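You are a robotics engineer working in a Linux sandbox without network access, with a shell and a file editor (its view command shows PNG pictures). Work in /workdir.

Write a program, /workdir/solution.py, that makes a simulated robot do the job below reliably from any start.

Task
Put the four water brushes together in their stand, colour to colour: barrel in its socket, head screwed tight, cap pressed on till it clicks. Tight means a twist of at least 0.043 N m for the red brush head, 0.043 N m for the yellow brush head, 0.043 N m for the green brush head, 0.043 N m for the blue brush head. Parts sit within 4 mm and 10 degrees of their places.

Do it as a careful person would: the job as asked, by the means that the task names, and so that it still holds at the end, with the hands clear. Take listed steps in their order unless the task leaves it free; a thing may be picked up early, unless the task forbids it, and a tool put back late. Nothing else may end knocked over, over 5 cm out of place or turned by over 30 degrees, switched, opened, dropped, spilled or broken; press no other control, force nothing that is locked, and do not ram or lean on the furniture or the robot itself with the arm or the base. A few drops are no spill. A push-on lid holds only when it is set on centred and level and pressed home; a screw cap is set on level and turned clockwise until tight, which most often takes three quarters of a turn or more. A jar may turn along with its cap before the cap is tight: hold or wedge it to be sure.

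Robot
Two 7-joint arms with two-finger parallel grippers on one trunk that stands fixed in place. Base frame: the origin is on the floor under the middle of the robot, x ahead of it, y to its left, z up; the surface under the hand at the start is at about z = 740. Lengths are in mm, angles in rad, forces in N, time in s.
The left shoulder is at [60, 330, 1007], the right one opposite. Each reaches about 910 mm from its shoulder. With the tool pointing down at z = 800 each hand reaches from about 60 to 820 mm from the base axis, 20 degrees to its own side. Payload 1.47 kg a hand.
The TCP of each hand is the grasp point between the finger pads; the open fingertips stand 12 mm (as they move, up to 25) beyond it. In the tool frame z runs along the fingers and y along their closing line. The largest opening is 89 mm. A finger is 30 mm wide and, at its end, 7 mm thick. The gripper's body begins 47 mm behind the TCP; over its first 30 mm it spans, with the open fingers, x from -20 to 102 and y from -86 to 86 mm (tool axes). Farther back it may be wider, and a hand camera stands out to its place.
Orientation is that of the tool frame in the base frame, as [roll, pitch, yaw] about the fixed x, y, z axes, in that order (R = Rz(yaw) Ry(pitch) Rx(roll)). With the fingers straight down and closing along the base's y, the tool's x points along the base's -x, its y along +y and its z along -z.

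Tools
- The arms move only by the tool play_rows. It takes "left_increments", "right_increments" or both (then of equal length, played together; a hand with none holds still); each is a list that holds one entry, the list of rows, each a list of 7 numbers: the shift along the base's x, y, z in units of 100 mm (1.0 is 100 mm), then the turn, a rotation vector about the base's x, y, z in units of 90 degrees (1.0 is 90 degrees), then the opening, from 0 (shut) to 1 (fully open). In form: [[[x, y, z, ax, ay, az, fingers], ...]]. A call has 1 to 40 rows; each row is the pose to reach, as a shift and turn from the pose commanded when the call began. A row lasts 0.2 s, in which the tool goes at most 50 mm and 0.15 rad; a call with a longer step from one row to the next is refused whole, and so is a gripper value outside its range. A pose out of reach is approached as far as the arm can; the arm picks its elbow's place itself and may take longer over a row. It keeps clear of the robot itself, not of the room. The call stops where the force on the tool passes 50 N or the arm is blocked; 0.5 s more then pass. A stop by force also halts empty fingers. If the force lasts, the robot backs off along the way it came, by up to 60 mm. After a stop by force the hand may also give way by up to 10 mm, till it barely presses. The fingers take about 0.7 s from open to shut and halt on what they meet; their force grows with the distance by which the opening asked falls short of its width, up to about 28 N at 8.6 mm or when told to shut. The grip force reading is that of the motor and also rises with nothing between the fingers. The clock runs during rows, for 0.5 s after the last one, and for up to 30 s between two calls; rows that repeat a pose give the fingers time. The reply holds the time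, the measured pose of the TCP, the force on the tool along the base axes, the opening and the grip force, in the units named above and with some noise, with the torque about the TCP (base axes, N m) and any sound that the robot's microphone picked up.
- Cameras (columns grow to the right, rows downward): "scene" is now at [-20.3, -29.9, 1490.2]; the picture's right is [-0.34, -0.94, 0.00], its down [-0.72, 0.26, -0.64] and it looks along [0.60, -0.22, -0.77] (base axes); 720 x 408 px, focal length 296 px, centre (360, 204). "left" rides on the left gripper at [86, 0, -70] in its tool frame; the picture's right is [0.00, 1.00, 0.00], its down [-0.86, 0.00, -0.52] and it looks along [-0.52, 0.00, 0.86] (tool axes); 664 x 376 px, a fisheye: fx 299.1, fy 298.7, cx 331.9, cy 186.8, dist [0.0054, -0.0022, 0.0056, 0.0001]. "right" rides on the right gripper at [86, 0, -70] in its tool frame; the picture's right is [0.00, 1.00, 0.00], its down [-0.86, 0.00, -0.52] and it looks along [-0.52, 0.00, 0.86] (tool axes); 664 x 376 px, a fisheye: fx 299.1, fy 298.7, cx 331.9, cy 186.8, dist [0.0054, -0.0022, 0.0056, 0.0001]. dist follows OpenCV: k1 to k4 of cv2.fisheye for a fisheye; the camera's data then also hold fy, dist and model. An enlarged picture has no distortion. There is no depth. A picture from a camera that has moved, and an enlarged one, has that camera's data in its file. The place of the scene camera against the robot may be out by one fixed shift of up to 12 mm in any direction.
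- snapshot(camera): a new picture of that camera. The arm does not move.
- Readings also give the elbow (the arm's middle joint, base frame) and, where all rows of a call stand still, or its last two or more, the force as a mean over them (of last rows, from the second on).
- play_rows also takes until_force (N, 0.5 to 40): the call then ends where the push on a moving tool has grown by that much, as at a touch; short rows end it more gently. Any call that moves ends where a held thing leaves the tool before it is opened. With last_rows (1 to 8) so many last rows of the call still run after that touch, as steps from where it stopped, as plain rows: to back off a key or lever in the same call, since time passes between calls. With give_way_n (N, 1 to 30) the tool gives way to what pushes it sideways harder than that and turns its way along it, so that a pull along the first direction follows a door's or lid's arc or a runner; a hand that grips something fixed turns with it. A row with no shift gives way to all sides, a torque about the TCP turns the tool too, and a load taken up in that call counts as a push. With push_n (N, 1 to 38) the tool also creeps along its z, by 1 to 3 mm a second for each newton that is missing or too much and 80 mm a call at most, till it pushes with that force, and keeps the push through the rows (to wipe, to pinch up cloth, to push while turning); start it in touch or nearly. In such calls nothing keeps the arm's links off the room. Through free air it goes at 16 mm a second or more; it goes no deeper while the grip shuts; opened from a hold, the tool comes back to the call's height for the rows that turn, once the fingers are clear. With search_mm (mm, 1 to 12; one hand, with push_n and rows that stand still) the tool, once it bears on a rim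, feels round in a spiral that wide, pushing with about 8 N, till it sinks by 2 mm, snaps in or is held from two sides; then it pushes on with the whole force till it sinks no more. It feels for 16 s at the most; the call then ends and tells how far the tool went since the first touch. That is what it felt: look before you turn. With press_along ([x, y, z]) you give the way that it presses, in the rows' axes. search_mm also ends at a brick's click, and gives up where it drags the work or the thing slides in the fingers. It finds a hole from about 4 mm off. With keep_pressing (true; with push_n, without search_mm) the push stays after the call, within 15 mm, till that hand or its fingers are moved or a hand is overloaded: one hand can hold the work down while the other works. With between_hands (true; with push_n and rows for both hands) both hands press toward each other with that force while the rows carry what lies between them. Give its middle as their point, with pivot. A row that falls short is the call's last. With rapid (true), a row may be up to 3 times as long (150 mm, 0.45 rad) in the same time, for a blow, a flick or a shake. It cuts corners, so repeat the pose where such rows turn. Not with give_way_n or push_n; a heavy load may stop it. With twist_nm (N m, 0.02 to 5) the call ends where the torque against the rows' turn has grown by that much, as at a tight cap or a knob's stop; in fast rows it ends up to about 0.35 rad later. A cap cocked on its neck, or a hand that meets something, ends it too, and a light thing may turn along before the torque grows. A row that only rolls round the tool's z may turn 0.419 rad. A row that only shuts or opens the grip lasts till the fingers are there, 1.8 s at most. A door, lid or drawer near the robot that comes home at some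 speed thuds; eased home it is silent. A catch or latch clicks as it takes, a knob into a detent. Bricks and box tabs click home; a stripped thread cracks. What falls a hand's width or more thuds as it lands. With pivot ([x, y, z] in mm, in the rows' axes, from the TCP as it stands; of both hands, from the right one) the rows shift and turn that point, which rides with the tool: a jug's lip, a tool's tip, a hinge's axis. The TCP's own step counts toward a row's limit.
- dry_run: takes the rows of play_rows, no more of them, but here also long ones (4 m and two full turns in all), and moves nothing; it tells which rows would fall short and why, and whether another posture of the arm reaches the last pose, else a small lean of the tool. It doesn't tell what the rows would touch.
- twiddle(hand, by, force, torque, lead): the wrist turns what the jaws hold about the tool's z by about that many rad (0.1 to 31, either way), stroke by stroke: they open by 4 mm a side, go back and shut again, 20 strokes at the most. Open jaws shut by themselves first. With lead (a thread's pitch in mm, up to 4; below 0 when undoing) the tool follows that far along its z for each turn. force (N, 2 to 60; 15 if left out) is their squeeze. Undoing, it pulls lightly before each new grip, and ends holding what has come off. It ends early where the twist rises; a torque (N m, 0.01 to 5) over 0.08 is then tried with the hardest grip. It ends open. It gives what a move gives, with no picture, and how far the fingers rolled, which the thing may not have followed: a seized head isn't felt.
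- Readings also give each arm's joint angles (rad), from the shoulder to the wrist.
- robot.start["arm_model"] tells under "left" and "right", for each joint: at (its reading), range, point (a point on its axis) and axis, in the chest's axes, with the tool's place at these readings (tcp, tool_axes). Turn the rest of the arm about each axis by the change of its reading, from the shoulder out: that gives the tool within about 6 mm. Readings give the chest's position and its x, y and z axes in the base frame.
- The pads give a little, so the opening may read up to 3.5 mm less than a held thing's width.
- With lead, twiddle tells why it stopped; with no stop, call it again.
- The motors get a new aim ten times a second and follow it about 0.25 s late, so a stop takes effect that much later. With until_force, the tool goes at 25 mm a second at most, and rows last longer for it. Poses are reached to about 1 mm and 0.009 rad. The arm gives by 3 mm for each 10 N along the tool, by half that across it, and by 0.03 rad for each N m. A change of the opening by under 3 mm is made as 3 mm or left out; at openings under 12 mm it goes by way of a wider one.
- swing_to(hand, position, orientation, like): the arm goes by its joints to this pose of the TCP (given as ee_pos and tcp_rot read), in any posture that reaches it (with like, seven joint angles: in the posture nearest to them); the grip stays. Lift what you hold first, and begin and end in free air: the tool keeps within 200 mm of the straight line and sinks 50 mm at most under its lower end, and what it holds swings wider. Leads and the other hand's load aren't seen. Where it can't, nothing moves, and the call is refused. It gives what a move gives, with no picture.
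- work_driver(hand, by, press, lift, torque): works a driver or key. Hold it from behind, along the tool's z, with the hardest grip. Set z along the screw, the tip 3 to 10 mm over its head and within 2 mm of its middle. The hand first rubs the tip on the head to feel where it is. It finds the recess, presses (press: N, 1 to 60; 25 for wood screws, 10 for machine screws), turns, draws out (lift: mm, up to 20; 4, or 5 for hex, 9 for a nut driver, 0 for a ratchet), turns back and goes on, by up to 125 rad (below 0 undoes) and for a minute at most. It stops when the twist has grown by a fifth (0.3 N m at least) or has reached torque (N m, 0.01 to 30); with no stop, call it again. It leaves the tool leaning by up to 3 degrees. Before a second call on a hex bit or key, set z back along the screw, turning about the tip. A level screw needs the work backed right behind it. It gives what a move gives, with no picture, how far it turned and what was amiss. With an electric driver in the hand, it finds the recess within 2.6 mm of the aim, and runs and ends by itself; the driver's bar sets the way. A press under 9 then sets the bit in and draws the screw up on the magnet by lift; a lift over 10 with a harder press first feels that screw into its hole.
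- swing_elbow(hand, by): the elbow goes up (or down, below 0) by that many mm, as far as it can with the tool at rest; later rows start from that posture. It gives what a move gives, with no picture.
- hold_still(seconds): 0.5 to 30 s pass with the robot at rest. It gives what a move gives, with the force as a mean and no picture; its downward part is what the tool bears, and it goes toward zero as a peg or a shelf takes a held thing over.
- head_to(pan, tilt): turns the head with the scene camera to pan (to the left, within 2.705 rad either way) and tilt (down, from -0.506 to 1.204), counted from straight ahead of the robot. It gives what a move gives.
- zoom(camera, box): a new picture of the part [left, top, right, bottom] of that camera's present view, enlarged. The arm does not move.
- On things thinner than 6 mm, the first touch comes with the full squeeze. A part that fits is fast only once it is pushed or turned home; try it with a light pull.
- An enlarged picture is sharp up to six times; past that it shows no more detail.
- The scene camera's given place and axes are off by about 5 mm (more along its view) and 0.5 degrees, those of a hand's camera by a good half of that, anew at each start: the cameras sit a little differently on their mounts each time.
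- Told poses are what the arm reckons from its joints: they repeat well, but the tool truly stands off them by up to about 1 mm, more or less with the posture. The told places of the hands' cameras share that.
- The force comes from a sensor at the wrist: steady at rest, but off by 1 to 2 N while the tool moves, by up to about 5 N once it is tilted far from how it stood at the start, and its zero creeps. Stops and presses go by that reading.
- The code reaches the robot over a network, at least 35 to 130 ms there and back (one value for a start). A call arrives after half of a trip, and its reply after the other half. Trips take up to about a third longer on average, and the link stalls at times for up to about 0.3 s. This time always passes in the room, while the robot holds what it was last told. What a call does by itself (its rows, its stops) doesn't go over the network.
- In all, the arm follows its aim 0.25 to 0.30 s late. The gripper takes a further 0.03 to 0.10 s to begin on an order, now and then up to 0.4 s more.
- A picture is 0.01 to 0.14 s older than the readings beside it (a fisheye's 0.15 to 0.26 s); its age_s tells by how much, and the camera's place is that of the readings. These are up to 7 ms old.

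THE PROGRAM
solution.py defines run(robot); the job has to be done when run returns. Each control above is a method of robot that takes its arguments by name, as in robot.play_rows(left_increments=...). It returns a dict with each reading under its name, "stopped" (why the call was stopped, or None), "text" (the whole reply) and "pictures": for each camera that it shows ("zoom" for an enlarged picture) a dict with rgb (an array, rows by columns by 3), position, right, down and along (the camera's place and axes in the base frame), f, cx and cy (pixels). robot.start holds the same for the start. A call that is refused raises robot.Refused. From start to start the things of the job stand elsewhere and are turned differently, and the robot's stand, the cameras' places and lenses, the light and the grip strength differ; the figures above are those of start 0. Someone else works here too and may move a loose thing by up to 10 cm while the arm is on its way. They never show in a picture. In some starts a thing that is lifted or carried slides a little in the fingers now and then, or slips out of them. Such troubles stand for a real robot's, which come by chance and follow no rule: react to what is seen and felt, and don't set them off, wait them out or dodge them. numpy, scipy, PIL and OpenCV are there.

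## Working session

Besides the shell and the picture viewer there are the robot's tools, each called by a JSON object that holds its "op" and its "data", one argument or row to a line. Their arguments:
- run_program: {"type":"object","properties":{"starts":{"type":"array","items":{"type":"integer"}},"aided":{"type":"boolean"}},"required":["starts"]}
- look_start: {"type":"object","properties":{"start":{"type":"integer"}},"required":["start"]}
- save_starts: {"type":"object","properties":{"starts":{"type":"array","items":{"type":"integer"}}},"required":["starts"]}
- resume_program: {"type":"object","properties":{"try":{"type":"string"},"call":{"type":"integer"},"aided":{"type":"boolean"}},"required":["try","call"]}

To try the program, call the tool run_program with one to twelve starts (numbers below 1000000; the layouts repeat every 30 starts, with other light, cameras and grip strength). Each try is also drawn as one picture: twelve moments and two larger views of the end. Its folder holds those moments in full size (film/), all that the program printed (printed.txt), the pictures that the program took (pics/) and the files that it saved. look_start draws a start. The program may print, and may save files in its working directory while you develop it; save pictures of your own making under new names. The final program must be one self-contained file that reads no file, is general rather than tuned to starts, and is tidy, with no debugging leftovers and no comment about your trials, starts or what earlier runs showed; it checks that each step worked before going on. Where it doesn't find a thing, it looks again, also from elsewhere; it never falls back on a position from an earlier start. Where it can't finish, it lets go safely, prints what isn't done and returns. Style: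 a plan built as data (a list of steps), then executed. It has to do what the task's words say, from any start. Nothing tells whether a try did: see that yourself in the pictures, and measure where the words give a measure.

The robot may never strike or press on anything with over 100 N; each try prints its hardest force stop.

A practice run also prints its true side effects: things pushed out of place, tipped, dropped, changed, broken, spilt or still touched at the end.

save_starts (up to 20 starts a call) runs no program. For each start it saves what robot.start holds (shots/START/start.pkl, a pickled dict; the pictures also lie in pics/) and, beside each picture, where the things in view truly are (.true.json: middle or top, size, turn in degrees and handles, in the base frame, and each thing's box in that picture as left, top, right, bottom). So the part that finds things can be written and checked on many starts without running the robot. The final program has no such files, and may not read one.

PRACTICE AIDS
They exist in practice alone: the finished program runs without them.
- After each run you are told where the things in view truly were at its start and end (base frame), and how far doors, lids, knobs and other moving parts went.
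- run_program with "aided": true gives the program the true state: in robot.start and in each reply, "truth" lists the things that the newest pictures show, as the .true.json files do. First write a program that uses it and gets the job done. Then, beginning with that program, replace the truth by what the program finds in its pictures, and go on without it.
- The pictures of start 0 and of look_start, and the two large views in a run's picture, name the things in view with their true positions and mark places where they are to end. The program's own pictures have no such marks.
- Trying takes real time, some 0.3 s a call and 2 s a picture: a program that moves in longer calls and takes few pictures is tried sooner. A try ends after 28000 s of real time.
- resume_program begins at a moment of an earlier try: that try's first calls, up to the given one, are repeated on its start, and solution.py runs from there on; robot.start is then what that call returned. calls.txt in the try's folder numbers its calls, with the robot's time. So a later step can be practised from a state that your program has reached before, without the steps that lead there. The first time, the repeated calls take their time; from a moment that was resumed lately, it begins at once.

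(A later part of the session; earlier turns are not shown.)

```bash
cd /workdir; cat src/d_bench.py
```

```text
# --------------------------------------------------------------------- parts

Kind = namedtuple("Kind", [
    "body", "white",  # sections of the coloured and of the white solid
    "rods",  # (from, to, radius, spread in x) that cover the part
    "handle", "leans",  # where along it, and at which slants in degrees, it is held for mounting
    "mouth", "rest", "seat"])  # its base's height above the table as it enters, when let go, and when fast
KINDS = {
    "barrel": Kind([(0, 3.5, 3.9, 0.8), (4, 6, 3.9, 0.8), (92, 6, 3.9, 0.8), (96, 4.4, 3.9, 0.8)], [(96, 3.9), (102.7, 3.9)],
                   [(2, 94, 7, 3), (94, 103, 4.3, 0)], (82, 86, 72), (35, 45, 25, 55), 40, 8, 8),
    "head": Kind([(0, 8.3), (2, 8.75), (14.2, 8.75), (15.8, 8.2)], [(15.8, 4.95), (24, 4.95), (33.8, 2.7)],
                 [(0, 16, 8.6, 0), (16, 30, 5, 0), (30, 49, 2.7, 0)], (10, 12, 14), (45, 38, 53, 65), 111, 107.7, 104),
    "cap": Kind([(0, 7.3), (41.9, 7.3), (43.8, 4.8)], [],
                [(0, 44, 7.5, 0)], (28, 20, 36), (35, 45, 25, 15, 55), 153, 120.5, 119)}
LYING = np.array([frame(way, np.cross(way, UP)) for rise in np.radians([0, 20, -20, 45, -45, 85, -85])
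                  for angle in np.linspace(0, 2 * np.pi, int(35 * np.cos(rise) ** 3) + 1, endpoint=False)
                  for way in [heading(angle) * np.cos(rise) + UP * np.sin(rise)]])


class Part:
    """A barrel, head or cap.  Its z runs from the end that goes down in the finished brush."""

    def __init__(self, colour, kind):
        self.colour, self.kind = colour, kind
        body, white, self.rods, self.handle, self.leans, self.mouth, self.rest, self.seat = KINDS[kind]
        self.pieces = [Piece(look, solid(*sections)) for look, sections in ((colour, body), ("white", white)) if sections]
        self.coloured = self.pieces[:1] + [Piece(None, corners) for _, corners in self.pieces[1:]]  # for pale backgrounds
        self.length, self.width = body[-1][0], 2 * sum(self.rods[0][2:])  # of the coloured body
        self.height = self.rods[-1][1]
        self.pose = None  # None while it is held, or its place isn't known
        self.mounted = self.clicked = self.fast = False
        self.missed = False  # it was left in the stand, but not seen there at the last look

    def __str__(self):
        return f"{self.colour} {self.kind}"

    def middle(self):
        return apply(self.pose, UP * self.length / 2)

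    def blocks(self, matrix):
        return [block(matrix, UP * (low + high) / 2, [spread, 0, (high - low - radius) / 2], radius)
                for low, high, radius, spread in self.rods]

    def balls(self, matrix):
        return np.array([(*apply(matrix, UP * z), radius + spread) for low, high, radius, spread in self.rods
                         for z in np.linspace(low + radius, high - radius / 2, 1 + int((high - low) / radius))])

    def reversed(self, matrix):
        return matrix @ pose(UP * self.length, about(0, np.pi))

    def fit(self, start, views, screens, doubt=0.7):
        """The better fit of the part lying at a pose this way round or the other."""
        fits = [fit(self.pieces, way, views, (6, 6, 6, 0.3, 0.3, 0.01), 5.0, screens, doubt)
                for way in (start, self.reversed(start))]
        return fits[int(fits[1].agreement > fits[0].agreement + 0.02)]

    def search(self, views, vote, screens):
        """The best fit of the part wherever it could fill the cells of its colour; None if there are none."""
        half = self.length / 2
        inside = [4.5 * side + UP * z for side in (X, Y, -X, -Y) for z in np.linspace(3 - half, half - 3, 4)]
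        probes = [(self.colour, 1, inside), (self.colour, -0.5, np.outer([-half - 9, -half - 5, half + 5, half + 9], UP))]
        probes += [("white", 0.3, np.outer(np.linspace(half + 3, corners[-1, 2] - half - 3, 3), UP))
                   for _, corners in self.pieces[1:]]
        centres = vote.cells[vote.of(self.colour) > 0.6]
        centres = centres[distance(centres, screens) > 4.5] if len(centres) else centres
        fits = []
        for guess in itertools.islice(vote.ranked(centres, LYING, probes, 0.45), 14):
            fits.append(self.fit(guess @ pose(-UP * half), views, screens))
            if len(fits) >= 4 and best_fit(fits).agreement > 0.65:
                break
        return best_fit(fits + [self.fit(lying(best_fit(fits).pose), views, screens)]) if fits else None


# --------------------------------------------------------------------- bench

STAND_TOP, BOARD_TOP = TABLE + 40, TABLE + 8
SOCKETS = {colour: np.array([along, 6.2, 0]) for colour, along in zip(COLOURS, (-84, -28, 28, 84))}
DOTS = [Piece(colour, solid((0, 8.4)) + socket - 26 * Y) for colour, socket in SOCKETS.items()]
LEVEL = (8, 8, 1, 0.003, 0.003, 0.1)  # slack for things that stand flat
MAP_LOW, MAP_HIGH = (180, -700), (1000, 400)


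def lying(matrix):
    """The same place of a part, with its y turned as far down as it goes."""
    return pose(matrix[:3, 3], frame(matrix[:3, 2], np.cross(matrix[:3, 2], UP) + 1e-9))


def rim(half, inset):
    """Points round a rectangle, a little inside it."""
    a, b = np.array(half) - inset
    return np.array([(x, y, 0) for x in np.linspace(-a, a, 8) for y in (-b, b)]
                    + [(x, y, 0) for x in (-a, a) for y in np.linspace(-b, b, 5)[1:-1]])


def yaws(low, high, step):
    return about(2, np.radians(np.arange(low, high, step)))


def levelled(matrix, height):
    return pose([*matrix[:2, 3], height], frame(UP, matrix[:3, 0]))


def layer(views, height, step, screens=()):
    return Vote(views, [*MAP_LOW, height], [*MAP_HIGH, height], step, screens)


class Bench:
    """What stands on the table and round it."""

    def __init__(self, wall):
        self.wall, here = wall, np.eye(4)
        self.table = block(here, [700, 0, TABLE - 300], [620, 900, 300])
        self.trunk = [block(here, [-80, 0, 900], [0, 0, 650], 70)]
        self.trunk += [block(here, [x, y, 700], [0, 0, 170], 62) for x, y, _ in SHOULDER.values()]
        self.unseen = [block(here, [600, 0, TABLE], [400, 900, 170]), block(here, [1050, 0, TABLE], [180, 900, 280])]
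        self.boards, self.cards, self.clutter = [], [], []
        self.stand = None  # the pose of the middle of its top
        self.bare = np.zeros((0, 3))  # places with free table all round
        self.parts = {(colour, kind): Part(colour, kind) for kind in KINDS for colour in COLOURS}

    def stand_blocks(self):
        return [] if self.stand is None else [block(self.stand, -20 * UP, [115, 36, 20])]

    def supports(self):
        return [self.table, *self.boards, *self.stand_blocks()]

    def loose(self):
        return [part for part in self.parts.values() if not part.mounted and part.pose is not None]

    def part_blocks(self, *without):
        return [one for part in self.parts.values() if part.pose is not None and part not in without
                for one in part.blocks(part.pose)]

    def blocks(self, *without):
        wall = block(np.eye(4), [400, self.wall - 500, 1000], [1500, 500, 1000])
        return [wall, *self.trunk, *self.unseen, *self.cards, *self.clutter, *self.supports(), *self.part_blocks(*without)]

    def screens(self, *without):
        return self.cards + self.stand_blocks() + self.part_blocks(*without)

    def seat(self, part):
        """The part's pose in the finished brush: on the part under it as last measured, else on the stand."""
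        seat, under = self.stand @ pose(SOCKETS[part.colour] + UP * (TABLE + part.seat - STAND_TOP)), self.under(part)
        if under and under.mounted:
            seat[:3, 3] = apply(under.pose, UP * (part.rest - under.seat)) + UP * (part.seat - part.rest)
        return seat

    def landmarks(self):
        """The stand's dots and what shows of the parts in it, as pieces in its frame."""
        return DOTS + [Piece(part.colour, np.maximum(apply(inv(self.stand) @ part.pose, part.pieces[0].corners), [-999, -999, 0]))
                       for part in self.parts.values() if part.mounted]

    def brush(self, part):
        return [other for other in self.parts.values() if other.colour == part.colour]

    def under(self, part):
        """The part that this one goes onto; None for a barrel."""
        return self.parts.get((part.colour, {"head": "barrel", "cap": "head"}.get(part.kind)))

    def move_stand(self, stand):
        stand = levelled(stand, STAND_TOP)
        for part in self.parts.values():
            if part.mounted:
                part.pose = stand @ inv(self.stand) @ part.pose
        self.stand = stand

    def settled(self, part, matrix):
        """A measured pose, raised or lowered a little so that the part rests on what is under it."""
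        rings = part.pieces[0].corners.reshape(-1, 48, 3)
        skin = np.concatenate([np.linspace(rings[:-1], rings[1:], 20).reshape(-1, 3), [UP * part.height]])
        gap = distance(apply(matrix, skin), self.supports()).min() - 0.15
        return shifted(matrix, -UP * gap) if abs(gap) < 5 else matrix

    # Mapping from pictures taken high above the table

    def map(self, views, held=()):
        self.find_stand(views)
        self.find_boards(views)
        floor = layer(views, TABLE, 2.0, self.stand_blocks())
        self.find_wall(floor)
        self.find_cards(floor)
        self.find_parts(views, held)
        self.find_clutter(floor)
        self.unseen = []

    def find_stand(self, views):
        vote, first = layer(views, STAND_TOP, 3.0), DOTS[0].corners.mean(0)
        probes = [(look, 0.25, corners[::12] * 0.4 + corners.mean(0) * 0.6 - first) for look, corners in DOTS]
        probes += [("white", 0.5, rim((115, 36), 6) - first)]
        guesses = vote.ranked(vote.cells[vote.of(DOTS[0].look) > 0.2], yaws(0, 360, 1.5), probes, 0.6)
        for guess in itertools.islice(guesses, 3):
            found = fit(DOTS, guess @ pose(-first), views, LEVEL)
            if found.agreement > 0.35:
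                return self.move_stand(found.pose)
        raise Trouble("the stand is not to be seen")

    def find_boards(self, views):
        """The barrels' board has two rails, the long board a row of pegs."""
        vote = layer(views, BOARD_TOP, 4.0, self.stand_blocks())
        rails = [([0, y, 0], [96, 4, 9], 0) for y in (-26, 26)]
        pegs = [([x, 0, 0], [0.7, 0.7, 7.5], 3) for x in np.linspace(-164.5, 164.5, 8)]
        self.boards = []
        for half, fittings in ((110, 65), rails), ((195, 35), pegs):
            probes = [("board", 1, rim(half, 7)), ("board", -1, rim(half, -7)), ("board", 0.3, rim(half, 20))]
            for guess in itertools.islice(vote.ranked(vote.cells[vote.of("board") > 0.5], yaws(0, 180, 2), probes, 0.5), 1):
                shape = [Piece("board", solid((-6, 0.1, *half), (0, 0.1, *half)))]
                top = levelled(fit(shape, guess, views, LEVEL, 8.0, self.stand_blocks()).pose, BOARD_TOP)
                self.boards += [block(top, -10 * UP, [*half, 10])] + [block(top, *fitting) for fitting in fittings]

    def find_wall(self, floor):
        """The wall rises just behind the table's edge."""
        ys, wood = floor.cells[0, :, 0, 1], np.median(floor.of("table")[70:270, :, 0], 0)
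        steps = np.convolve(wood, np.r_[np.ones(8), -np.ones(8)] / 8, "same") * (np.abs(ys - self.wall) < 25)
        if steps.max() > 0.3:
            self.wall = ys[np.argmax(steps)] - 2

    def find_cards(self, floor):
        """The instruction cards lean back from a foot edge that faces the robot."""
        across = np.linspace(-200, 200, 21)
        probes = [("white", 1, [(x, y, 0) for x in (2, 6, 14) for y in across]),
                  ("table", 1, [(x, y, 0) for x in (-4, -10) for y in across]),
                  ("table", 0.2, [(12, y, 0) for y in (-228, -216, 216, 228)])]
        edge = floor.cells[(floor.of("white") > 0.4) & (np.roll(floor.of("table"), 3, 0) > 0.4)]
        self.cards = []
        for _ in range(2):
            for foot in itertools.islice(floor.ranked(edge, yaws(-10, 10, 0.5), probes, 0.9), 1):
                self.cards.append(block(foot @ pose(axes=about(1, np.radians(35))), [59, 0, 165], [60, 218, 170]))
                edge = edge[np.abs(edge[:, 1] - foot[1, 3]) > 400]

    def find_parts(self, views, held):
        wanted = [part for part in self.parts.values() if (part.missed or not part.mounted) and part not in held]
        for part in self.loose():
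            part.pose = None
        vote = Vote(views, [*MAP_LOW, TABLE + 4], [*MAP_HIGH, TABLE + 56], 4.0, self.stand_blocks() + self.part_blocks())
        for part in sorted(wanted, key=lambda part: -part.length):
            found = part.search(views, vote, self.screens())
            if found and found.agreement > (0.55 if part.mounted else 0.4):
                part.pose = self.settled(part, found.pose)
                part.mounted = part.clicked = part.fast = part.missed = False

    def find_clutter(self, floor):
        """Box in whatever else hides the table, and note where the table is bare."""
        cells, table = floor.cells[:, :, 0], floor.of("table")[:, :, 0]
        known = hidden(cells, np.array([400, 0, 5000]), self.cards + self.boards) | (cells[..., 1] < self.wall + 15)
        for card in self.cards:
            known |= apply(inv(card.pose), cells)[..., 0] > -55
        known |= distance(cells + 6 * UP, self.boards + self.screens()) < 14
        other = (table < 0.35) & ~known & (floor.shown.sum(0)[:, :, 0] > 1) & (cells[..., 0] > 300)
        other = cv2.morphologyEx(other.astype(np.uint8), cv2.MORPH_OPEN, np.ones((5, 5)))
        count, labels = cv2.connectedComponents(cv2.morphologyEx(other, cv2.MORPH_CLOSE, np.ones((9, 9))))
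        self.clutter = []
        for patch in (labels == label for label in range(1, count)):
            middle, size, angle = cv2.minAreaRect(cells[patch][:, :2].astype(np.float32))
            height = 24 if floor.of("board")[:, :, 0][patch].mean() > 0.5 else 55
            self.clutter.append(block(pose([*middle, TABLE], about(2, np.radians(angle))), 0 * UP,
                                      [size[0] / 2 + 2, size[1] / 2 + 2, height]))
        wood = cv2.morphologyEx((floor.each("table").max(0)[:, :, 0] > 0.4).astype(np.uint8), cv2.MORPH_CLOSE, np.ones((25, 25)))
        inland = cv2.erode(wood, np.ones((65, 65)), borderValue=0) > 0
        self.bare = cells[::10, ::10][inland[::10, ::10]]
```

```bash
cd /workdir; cat src/e_arm.py src/f_plan.py
```

```text
# -------------------------------------------------------------------- motion

class Arm:
    """One arm with its gripper and camera; its moves are checked against the bench."""

    def __init__(self, robot, side, bench, gains):
        self.robot, self.side, self.bench, self.gains = robot, side, bench, gains
        self.other = None
        self.load, self.grip = None, None  # the part held, and its pose in the tool frame
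        self.offset, self.calibrated = np.zeros(3), False  # how far the camera sits from its told place
        self.clicks = 0
        self.random = np.random.default_rng(0)
        self.read(robot.start)
        self.aim, self.opening = self.tool, self.width

    def read(self, reply):
        def reading(name):
            return np.array(reply[f"{self.side}_{name}"])
        self.q = reading("joint angles") * SIGNS[self.side]
        self.tool = pose(reading("ee_pos"), Rotation.from_euler("xyz", reading("tcp_rot")).as_matrix())
        self.width, self.force = min(float(reading("gripper_width")), FULL_OPENING), reading("contact_force")

    def call(self, control, **arguments):
        reply = getattr(self.robot, control)(**arguments)
        self.read(reply)
        self.clicks += "snap" in (reply.get("heard") or "")
        if self.load and (self.width < 7 or "left the tool" in (reply["stopped"] or "")):
            part, self.load, self.aim = self.load, None, self.tool
            raise Trouble(f"the {part} slipped out of the fingers")
        return reply

    # The camera

    def view(self, picture, past_hand):
        face, tip = self.width / 2, fingertip(self.width)
        screens = [block(self.tool, [0, side * (face + out), tip - back], half, 1.2) for side in (1, -1)
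                   for out, back, half in ((5, 20, [15.5, 4.5, 20]), (26, 57, [18, 28, 25]))]
        screens += self.load.blocks(self.tool @ self.grip) if self.load and past_hand else []
        return View(picture, self.gains, self.offset, screens)

    def snapshot(self):
        return self.view(self.robot.snapshot(camera=self.side)["pictures"][self.side], True)

    def zoom(self, point, size, past_hand=True):
        """An enlarged picture that is `size` across at a point."""
        lens, camera = self.robot.start["pictures"][self.side], self.tool @ CAMERA
        local = (point - camera[:3, 3]) @ camera[:3, :3]
        middle = np.array([lens["cx"], lens["cy"]]) + lens["f"] * angle_between(local, UP) * unit(local[:2])
        half = np.clip(lens["f"] * size / 2 / norm(local), 40, 186)
        middle = np.clip(middle, half, np.array(lens["rgb"].shape[1::-1]) - half)
        box = [int(edge) for edge in (*(middle - half), *(middle + half))]
        return self.view(self.robot.zoom(camera=self.side, box=box)["pictures"]["zoom"], past_hand)

    def look(self, poses, point, size):
        """Enlarged pictures of a point from each of some tool poses."""
        views = []
        for target in poses:
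            self.move(target)
            views.append(self.zoom(point, size))
        return views

    def calibrate(self):
        """Learn the camera's true place from how it sees the open fingers."""
        if self.calibrated or self.width < 80:
            return
        view = self.zoom(apply(self.tool, 5 * UP), 135)
        view.screens = []
        found = fit(finger_pieces(self.width), self.tool, [view], (4, 4, 4, 0.002, 0.002, 0.002), doubt=0.01)
        if found.agreement > 0.3:
            self.offset = self.offset + (self.tool[:3, 3] - found.pose[:3, 3]) @ view.axes
            self.calibrated = found.agreement > 0.45

    # What is in the way

    def balls(self):
        hand = hand_balls(self.width)
        return np.concatenate([hand, self.load.balls(self.grip)]) if self.load else hand

    def obstacles(self):
        return self.bench.blocks() + self.other.as_blocks(self.other.q)

    def as_blocks(self, q):
        middles, radii = arm_balls(self.side, q[None], np.array([(0, 0, -10, 65), (0, 0, -85, 125)]))
        return [Block(pose(middle), np.zeros(3), radius + 15) for middle, radius in zip(middles[0], radii)]

    def strain(self, q, blocks):
        """A cost for each posture: it rises near obstacles and joint limits, and is inf at them."""
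        cost = np.full(len(q), np.inf)
        able = np.flatnonzero(joint_room(q) > 0.16)
        if len(able):
            room = clearance(*arm_balls(self.side, q[able]), blocks).min(1)
            tight = np.maximum(0, 0.55 - joint_room(q[able]))
            bent_back = ramp(q[able, 5], 0.4, 0)
            cost[able] = np.where(room > 0, np.maximum(0, 1 - room / 30) ** 2 * 4 + tight ** 2 * 20 + bent_back, np.inf)
        return cost

    def reach(self, poses, blocks, q=None):
        """Postures for the first pose from which the tool can go straight through the others, and their costs."""
        first = q = postures(self.side, poses[0]) if q is None else q
        cost = self.strain(q, blocks)
        for target in poses[1:]:
            able = np.isfinite(cost)
            if not able.any():
                break
            first, before = first[able], q[able]
            q = follow(self.side, before, target)
            cost = np.maximum(cost[able], self.strain(q, blocks)) + np.nan_to_num(norm(q - before)) ** 2 / 2
        able = np.isfinite(cost)
        return first[able], cost[able]

    def route(self, goal, blocks, tries):
        """Postures joined by free joint lines from here to the goal, grown as two random trees; or None."""
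        balls = self.balls()
        ends = clearance(*arm_balls(self.side, np.array([self.q, goal]), balls), blocks)
        needed = np.minimum(ends.min(0) - 2, 14)
        tcps = tool_pose(self.side, np.array([self.q, goal]))[:, :3, 3]
        low, high = ([230, -900, 0], [1000, 350, 1100]) if self.load else ([60, -900, 0], [1000, 600, 1400])
        low, high = np.minimum(low, tcps.min(0) - 20), np.maximum(high, tcps.max(0) + 20)

        def free(start, end):
            line = joint_line(start, end)
            tcp = tool_pose(self.side, line)[:, :3, 3]
            return np.all((low < tcp) & (tcp < high)) and all(
                np.all(clearance(*arm_balls(self.side, line[some], balls), blocks) > needed)
                for some in (slice(None, None, 6), slice(None)))

        if free(self.q, goal):
            return [goal]
        trees = [[self.q]], [[goal]]
        for attempt in range(tries):
            spread = 0.25 + attempt / tries
            wish = self.q + (goal - self.q) * self.random.uniform(-0.1, 1.1) + self.random.normal(0, spread, 7)
            grown, facing = trees[attempt % 2], trees[1 - attempt % 2]
            branch = min(grown, key=lambda path: norm((path[-1] - wish) * LEVERS))
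            wish = branch[-1] + (wish - branch[-1]) * min(1, 0.8 / norm(wish - branch[-1]))
            if joint_room(wish) < 0.16 or not free(branch[-1], wish):
                continue
            grown.append(branch + [wish])
            for partner in sorted(facing, key=lambda path: norm((path[-1] - wish) * LEVERS))[:2]:
                if free(wish, partner[-1]):
                    path = (grown[-1] + partner[::-1])[::-1 if attempt % 2 else 1]
                    short, at = [], 0
                    while at < len(path) - 1:
                        at = next(i for i in range(len(path) - 1, at, -1) if i == at + 1 or free(path[at], path[i]))
                        short.append(path[at])
                    return short
        return None

    # Moves

    def swing(self, goal):
        """Go along the joint line to a posture, in pieces that the robot takes as they are; tells if it got there."""
        longest = np.inf
        for _ in range(40):
            line = joint_line(self.q, goal)
            tcp = tool_pose(self.side, line)[:, :3, 3]
            end = min(len(line) - 1, longest)
            while end > 1 and (np.abs(line[end] - self.q).max() > 1.9
                               or norm(tcp[:end + 1] - np.linspace(tcp[0], tcp[end], end + 1)).max() > 130
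                               or tcp[:end + 1, 2].min() < min(tcp[0, 2], tcp[end, 2]) - 30):
                end = max(1, int(end * 0.7))
            target = tool_pose(self.side, line[end])
            try:
                reply = self.call("swing_to", hand=self.side, position=target[:3, 3].tolist(),
                                  orientation=roll_pitch_yaw(target), like=(line[end] * SIGNS[self.side]).tolist())
            except self.robot.Refused:
                longest = end // 2
                if longest < 3:
                    return False
                continue
            self.aim = self.tool if reply["stopped"] else target
            if reply["stopped"]:
                raise Trouble(f"the {self.side} arm was stopped on its way")
            if np.abs(self.q - line[end]).max() > 0.5:
                return False
            if end == len(line) - 1:
                return True
        return False

    def travel(self, goals, costs=0.0):
        """Go to one of several postures, preferring near and easy ones."""
        blocks = self.obstacles()
        choice = []
        for q in goals[np.argsort(costs + norm((goals - self.q) * LEVERS) / 700)]:
            if len(choice) < 6 and all(norm(q - taken) > 0.45 for taken in choice):
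                choice.append(q)
        for goal, tries in [(q, 0) for q in choice[:2]] + [(q, count) for count in (80, 500) for q in choice]:
            path = self.route(goal, blocks, tries)
            if path and all(self.swing(q) for q in path):
                return
        raise Trouble(f"no free way for the {self.side} arm")

    def glide(self, target, step=20.0, rest=1, **options):
        """Move the tool in a straight line; returns the robot's reply."""
        shift, spin = target[:3, 3] - self.aim[:3, 3], turn_between(self.aim, target)
        count = int(np.clip(np.ceil(max(norm(shift) / step, norm(spin) / 0.12)), 1, 40 - rest))
        rows = [[*map(float, np.r_[shift / 100, spin / (np.pi / 2)] * min(1, row / count)),
                 float(min(1, self.opening / FULL_OPENING))] for row in range(1, count + rest + 1)]
        reply = self.call("play_rows", **{f"{self.side}_increments": [rows]}, **options)
        if "out of reach" in reply["text"]:
            target = self.tool
        elif reply["stopped"]:
            share = np.clip((self.tool - self.aim)[:3, 3] @ shift / (shift @ shift + 1e-6), 0, 1)
            target = pose(self.aim[:3, 3] + shift * share, turn(spin * share) @ self.aim[:3, :3])
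        self.aim = target
        return reply

    def move(self, target, within=2.5, point=(0, 0, 0)):
        """Glide through free air, and take out what the readings show to be left over at a point of the tool."""
        for _ in range(3):
            stopped = self.glide(target)["stopped"]
            error = apply(target, point) - apply(self.tool, point)
            if stopped or norm(error) < within:
                break
            self.aim = shifted(target, -error)
        else:
            self.aim = target
        if stopped or norm(error) > 5:
            raise Trouble(f"the {self.side} hand did not get where it was sent")

    def feel_to(self, target, force=4.0, step=4.0):
        """Move gently and stop at a touch; tells whether the way was free."""
        return not self.glide(target, step, until_force=force)["stopped"]

    def approach(self, poses):
        """Get to the first pose, in a posture from which the tool can glide on through the others."""
        blocks = self.obstacles()
        near = norm(poses[0][:3, 3] - self.tool[:3, 3]) < 160 and norm(turn_between(self.tool, poses[0])) < 0.8
        goals, costs = self.reach(poses, blocks)
        if (near and room_along([self.tool, poses[0]], self.balls(), blocks) > 5
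                and np.any(self.reach([self.tool, *poses], blocks, self.q[None])[1] < costs.min(initial=9) + 1.5)):
            self.move(poses[0])
        else:
            self.travel(goals, costs)

    def set_opening(self, opening):
        self.opening = opening
        self.glide(self.aim, rest=2)

    def park(self):
        if norm(self.tool[:3, 3] - tool_pose(self.side, REST)[:3, 3]) > 30:
            self.travel(np.array([[*REST[:6], roll] for roll in (-1.5, 0, 1.5)]))


# ------------------------------------------------------------------ planning

Hold = namedtuple("Hold", "cost way tool grip across margin")  # `way` is the same for holds with like tool axes
Pick = namedtuple("Pick", "cost arm hold looks above for_mounting")
Mounting = namedtuple("Mounting", "cost angle entry looks above tool away back side")
PAD_CORNER = 3.4  # radius
MARGINS = {4.5: 0, 2: 1.5, 0.7: 4}  # room on each side of a part in the open fingers, and its cost


def opening_for(hold):
    return hold.across + 3 + 2 * hold.margin


def pad_hold(width, lean, along, depth):
    """The tool's pose in a part's frame with a corner of the pads just past its axis; the stretch that they cover."""
    sine, cosine, past = np.sin(np.radians(lean)), np.cos(np.radians(lean)), depth - PAD_CORNER
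    axes = frame(Y * cosine - UP * sine, -Y * sine - UP * cosine)
    tool = pose(along * UP + past * Y - axes @ [PAD_CORNER - 15, 0, fingertip(width) - PAD_CORNER], axes)
    low = along - min((PAD_CORNER + past * cosine) / (sine + 1e-6), PAD_CORNER + (30 - 2 * PAD_CORNER) * cosine)
    return tool, low, along + (PAD_CORNER + past * sine) / cosine


def side_holds(part, place, for_mounting):
    """Ways to take a part by its sides.  Those for mounting leave its base free and in the camera's view."""
    round_part = part.kind != "barrel"
    rolls = range(-180, 180, 30) if abs(place[2, 2]) > 0.8 else [0, 14, -14] if round_part else [0]
    if for_mounting:
        ends, skews, leans, alongs = [np.eye(4)], [0], part.leans, part.handle
    else:
        ends, leans = [np.eye(4), pose(UP * part.length, about(1, np.pi))], (25, 0, 45)
        skews = [0, 25, -25, 45, -45] if round_part else [0, 12, -12]
        alongs = part.length * np.array([0.6, 0.8, 0.35, 1.0, 0.15]) + 2
    for (i, lean), (j, along), depth in itertools.product(enumerate(leans), enumerate(alongs), (6, 4.5, 3)):
        hold, *stretch = pad_hold(part.width, lean, along, depth)
        low, high = np.clip(stretch, 2, part.length - 2)
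        if high - low < 6:
            continue
        for (k, end), roll, skew in itertools.product(enumerate(ends), rolls, skews):
            slant, middle = np.radians(skew), UP * (low + high) / 2
            tool = spun(place, np.radians(roll)) @ end @ pose(middle, about(1, slant)) @ pose(-middle) @ hold
            across = part.width / np.cos(slant) + 26 * abs(np.tan(slant))
            cost = 0.3 * (i + j + k) + 0.3 * (6 - depth) ** 2 + 4 * abs(tool[2, 1]) + abs(skew) / 9
            for margin, risk in MARGINS.items():
                yield Hold(cost + risk, (lean, k, roll, skew, j * for_mounting), tool, inv(end @ hold), across, margin)


def end_holds(part, place):
    """Ways to take a short part end to end, for when something stands along its side."""
    for lean, skew, depth in itertools.product((25, 45, 0), (90, -90), (6, 4.5)):
        hold = pose(UP * part.length / 2, about(1, np.radians(skew))) @ pad_hold(part.length, lean, 1, depth)[0]
        tool = place @ hold
        for margin, risk in MARGINS.items():
            yield Hold(2.5 + 0.4 * (6 - depth) + 4 * abs(tool[2, 1]) + risk, (lean, skew), tool, inv(hold), part.length, margin)


def holds(part, place, for_mounting):
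    found = list(side_holds(part, lying(place), for_mounting))
    if part.kind == "cap" and not for_mounting:
        found += end_holds(part, lying(place))
    return [hold for hold in found if hold.tool[2, 2] < -0.4]


def aimed(tool, point):
    """The tool pitched about its TCP so that the camera looks at a point."""
    for _ in range(3):
        way = apply(inv(tool), point) - CAMERA[:3, 3]
        tool = tool @ pose(axes=about(1, np.arctan2(way[0], way[2]) - np.arctan2(*CAMERA[[0, 2], 2])))
    return tool


class Planner:
    """Chooses arms, holds and approaches that fit the bench."""

    def __init__(self, bench, arms):
        self.bench, self.arms = bench, arms
        self.random = np.random.default_rng(1)
        self.whim = 0.0  # spread of the chance costs that make a later attempt differ from a failed one

    def reach_cost(self, arm, poses, blocks):
        return arm.reach(poses, blocks + arm.other.as_blocks(REST))[1].min(initial=np.inf)

    def pick(self, part, for_mounting, place=None, extra=(), earlier=None):
        """The best way to take a part, or None; rather one like the `earlier` choice."""
        place = part.pose if place is None else place
        around = [*self.bench.blocks(part), *extra]
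        middle = apply(place, UP * part.length / 2)
        near = [one for one in around if distance(middle, [one], 260) < 260]

        def prior(hold):
            turning = 3 * norm(turn_between(earlier.hold.tool, hold.tool)) if earlier else 0
            return hold._replace(cost=hold.cost + turning + self.whim * self.random.random())

        best, tried = None, set()
        for hold in sorted(map(prior, holds(part, place, for_mounting)), key=lambda hold: hold.cost):
            if len(tried) > 40 or best and best.cost < hold.cost + 0.1 * len(tried):
                break
            if hold.way in tried or not self.hand_fits(hold, near + part.blocks(place), near):
                continue
            tried.add(hold.way)
            above = shifted(hold.tool, 70 * UP)
            views = list(self.looks(hold, middle, above, near + part.blocks(place)))
            for arm, (cost, looks) in itertools.product(self.arms, views):
                cost += hold.cost + self.reach_cost(arm, [*looks, above, hold.tool], around)
                cost += 2 * bool(earlier and earlier.arm is not arm)
                if for_mounting and cost < (best.cost if best else np.inf):
                    mounting = self.mounting(arm, part, hold.grip, enough=0.5)
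                    cost += mounting.cost if mounting else np.inf
                if cost < (best.cost if best else np.inf):
                    best = Pick(cost, arm, hold, looks, above, for_mounting)
        return best

    @staticmethod
    def hand_fits(hold, with_part, without_part):
        """Whether the open hand can come down to a hold and shut there, also if things are a little off."""
        hand = hand_balls(opening_for(hold))
        if room_along([hold.tool], hand, with_part) < 0.2:
            return False
        ring = [shifted(hold.tool, hold.margin * heading(angle)) for angle in np.arange(6) * np.pi / 3]
        shut = hand_balls(hold.across)
        return (room_along([*ring, hold.tool, shifted(hold.tool, 70 * UP)], hand, with_part) > 0.2
                and room_along([hold.tool], shut, without_part) > 0.2)

    @staticmethod
    def looks(hold, middle, above, blocks):
        """Pairs of poses from which to see a part, with their costs: best with the hand turned as it is to take it."""
        lean, hand = np.arctan2(hold.tool[2, 0], -hold.tool[2, 2]), hand_balls(opening_for(hold))
        for pitch in (0, 0.25 - lean) if lean > 0.35 else (0,):
            over, slant = pose(middle, hold.tool[:3, :3] @ about(1, pitch)), np.clip(lean + pitch, 0.25, 0.5)
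            for away, sides in itertools.product((200, 255), ((40, -40), (70, 5), (-70, -5))):
                pair = [over @ pose([away * np.sin(slant), side, -away * np.cos(slant)] - CAMERA[:3, 3]) for side in sides]
                if room_along(pair, hand, blocks) > 10 and room_along([pair[1], above], hand, blocks) > 1:
                    yield abs(pitch), pair
                    break

    def way_to_seat(self, part, grip, angle, spare):
        """The poses that bring a held part onto its seat, turned by an angle; None if the hand has no room to spare."""
        bench, under = self.bench, self.bench.under(part)
        seat, blocks = spun(bench.seat(part), angle), bench.blocks(part)
        back, side, mouth = -seat[:3, 1], seat[:3, 0], apply(seat, UP * (part.mouth - part.seat))
        tool = shifted(seat, UP * (part.rest - part.seat)) @ inv(grip)
        above, away = shifted(tool, UP * (part.mouth - part.rest + 8)), shifted(tool, 38 * back + 8 * UP)
        sighting = shifted(above, 30 * back + 4 * UP if under else 60 * back + 35 * UP)
        looks = [shifted(sighting, 26 * side), shifted(sighting, -26 * side)]
        entry = aimed(shifted(above, 60 * back + 85 * UP), mouth - 25 * UP * bool(under))
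        shut, opened = hand_balls(part.width), hand_balls(part.width + 9)
        if (room_along([above, tool], shut, blocks) < spare - 2 or room_along([tool, away, entry], opened, blocks) < spare - 2
                or room_along([entry, *looks, above], np.concatenate([shut, part.balls(grip)]), blocks) < spare):
            return None
        cost = max(0, 1 - room_along([entry, *looks, above, tool], opened[opened[:, 3] > 10], blocks) / 20) * 3
        if under:
            mate = mouth + np.array([across * side - down * UP for across in (-12, 0, 12) for down in (5, 20, 40)])
            screens = bench.part_blocks(*bench.brush(part))
            cost += 4 * sum(hidden(mate, (view @ CAMERA)[:3, 3], screens).mean() for view in (*looks, above))
        return Mounting(cost, angle, entry, looks, above, tool, away, back, side)

    def mounting(self, arm, part, grip, enough=0.0):
        """The best way for an arm to bring a held part onto its seat, or None."""
        seat, blocks = self.bench.seat(part), self.bench.blocks(part)
        angles = np.radians(np.arange(0, 360, 15 if self.bench.under(part) else 180))
        outward, best = unit(seat[:3, 3] - SHOULDER[arm.side]), None
        for angle in sorted(angles, key=lambda angle: -spun(seat, angle)[:3, 1] @ outward):
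            way = self.way_to_seat(part, grip, angle, 2.5)
            if way:
                cost = way.cost + self.whim * self.random.random()
                cost += self.reach_cost(arm, [way.entry, *way.looks, way.above, way.tool, way.away], blocks)
                if cost < (best.cost if best else np.inf):
                    best = way._replace(cost=cost)
            if best and best.cost <= enough:
                break
        return best

    def resting_places(self, arm, part):
        """Poses on bare table at which the arm can lay its load down, near ones first, with their costs."""
        bench, hand = self.bench, hand_balls(arm.width + 12)
        blocks = bench.blocks(part)
        spots = bench.bare[distance(bench.bare + 8 * UP, [one for one in blocks if one is not bench.table], 99) > 55]
        costs = norm(spots - [430, -60, TABLE]) + self.random.uniform(0, 100 * self.whim + 1e-3, len(spots))
        costs += 4 * (130 - distance(spots, bench.stand_blocks(), 130))
        while np.any(np.isfinite(costs)):
            spot, options = spots[np.argmin(costs)], []
            costs[norm(spots - spot) < 70] = np.inf
            for angle in np.radians(np.arange(0, 360, 45)):
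                place = lying(pose(spot + UP * part.width / 2, frame(heading(angle), UP))) @ pose(-UP * part.length / 2)
                place = bench.settled(part, place)
                path = [shifted(place @ inv(arm.grip), UP * height) for height in (80, 3)]
                if room_along(path, hand, blocks) > 0:
                    options.append((self.reach_cost(arm, path, blocks), place))
            options.sort(key=lambda option: option[0] + option[1][0, 2])  # best with its top toward the robot
            yield from (option for option in options[:2] if option[0] < 4)

    def resting_place(self, arm, part):
        """A place to lay the load down, if possible one from which it is easy to mount; None if there is none."""
        options = []
        for cost, place in itertools.islice(self.resting_places(arm, part), 8):
            pick = self.pick(part, True, place)
            options.append((cost + (pick.cost if pick else 20), place))
            if min(cost for cost, _ in options) < 2 + len(options) / 2:
                break
        return min(options, key=lambda option: option[0], default=(0, None))[1]

    def overhead(self, point, opening, roll, without):
        """An arm and its poses, high and low, to work straight down on a point and roll there; or None."""
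        blocks, hand = self.bench.blocks(*without), hand_balls(opening)
        options = []
        for angle in np.radians(np.arange(0, 360, 20)):
            low = pose(point, frame(-UP, heading(angle)))
            path = [pose([*point[:2], TABLE + 235], low[:3, :3]), low]
            path += [spun(low, share * roll) for share in ((0.25, 0.5, 0.75, 1) if roll else ())]
            if room_along(path, hand, blocks) > 1:
                options += [(self.reach_cost(arm, path, blocks) + (norm(arm.tool[:2, 3] - point[:2]) > 200)
                             + 0.2 * norm(turn_between(arm.tool, low)) + self.whim * self.random.random(), arm, path)
                            for arm in self.arms]
        cost, arm, path = min(options, key=lambda option: option[0], default=(np.inf, None, None))
        return (arm, path) if np.isfinite(cost) else None
```

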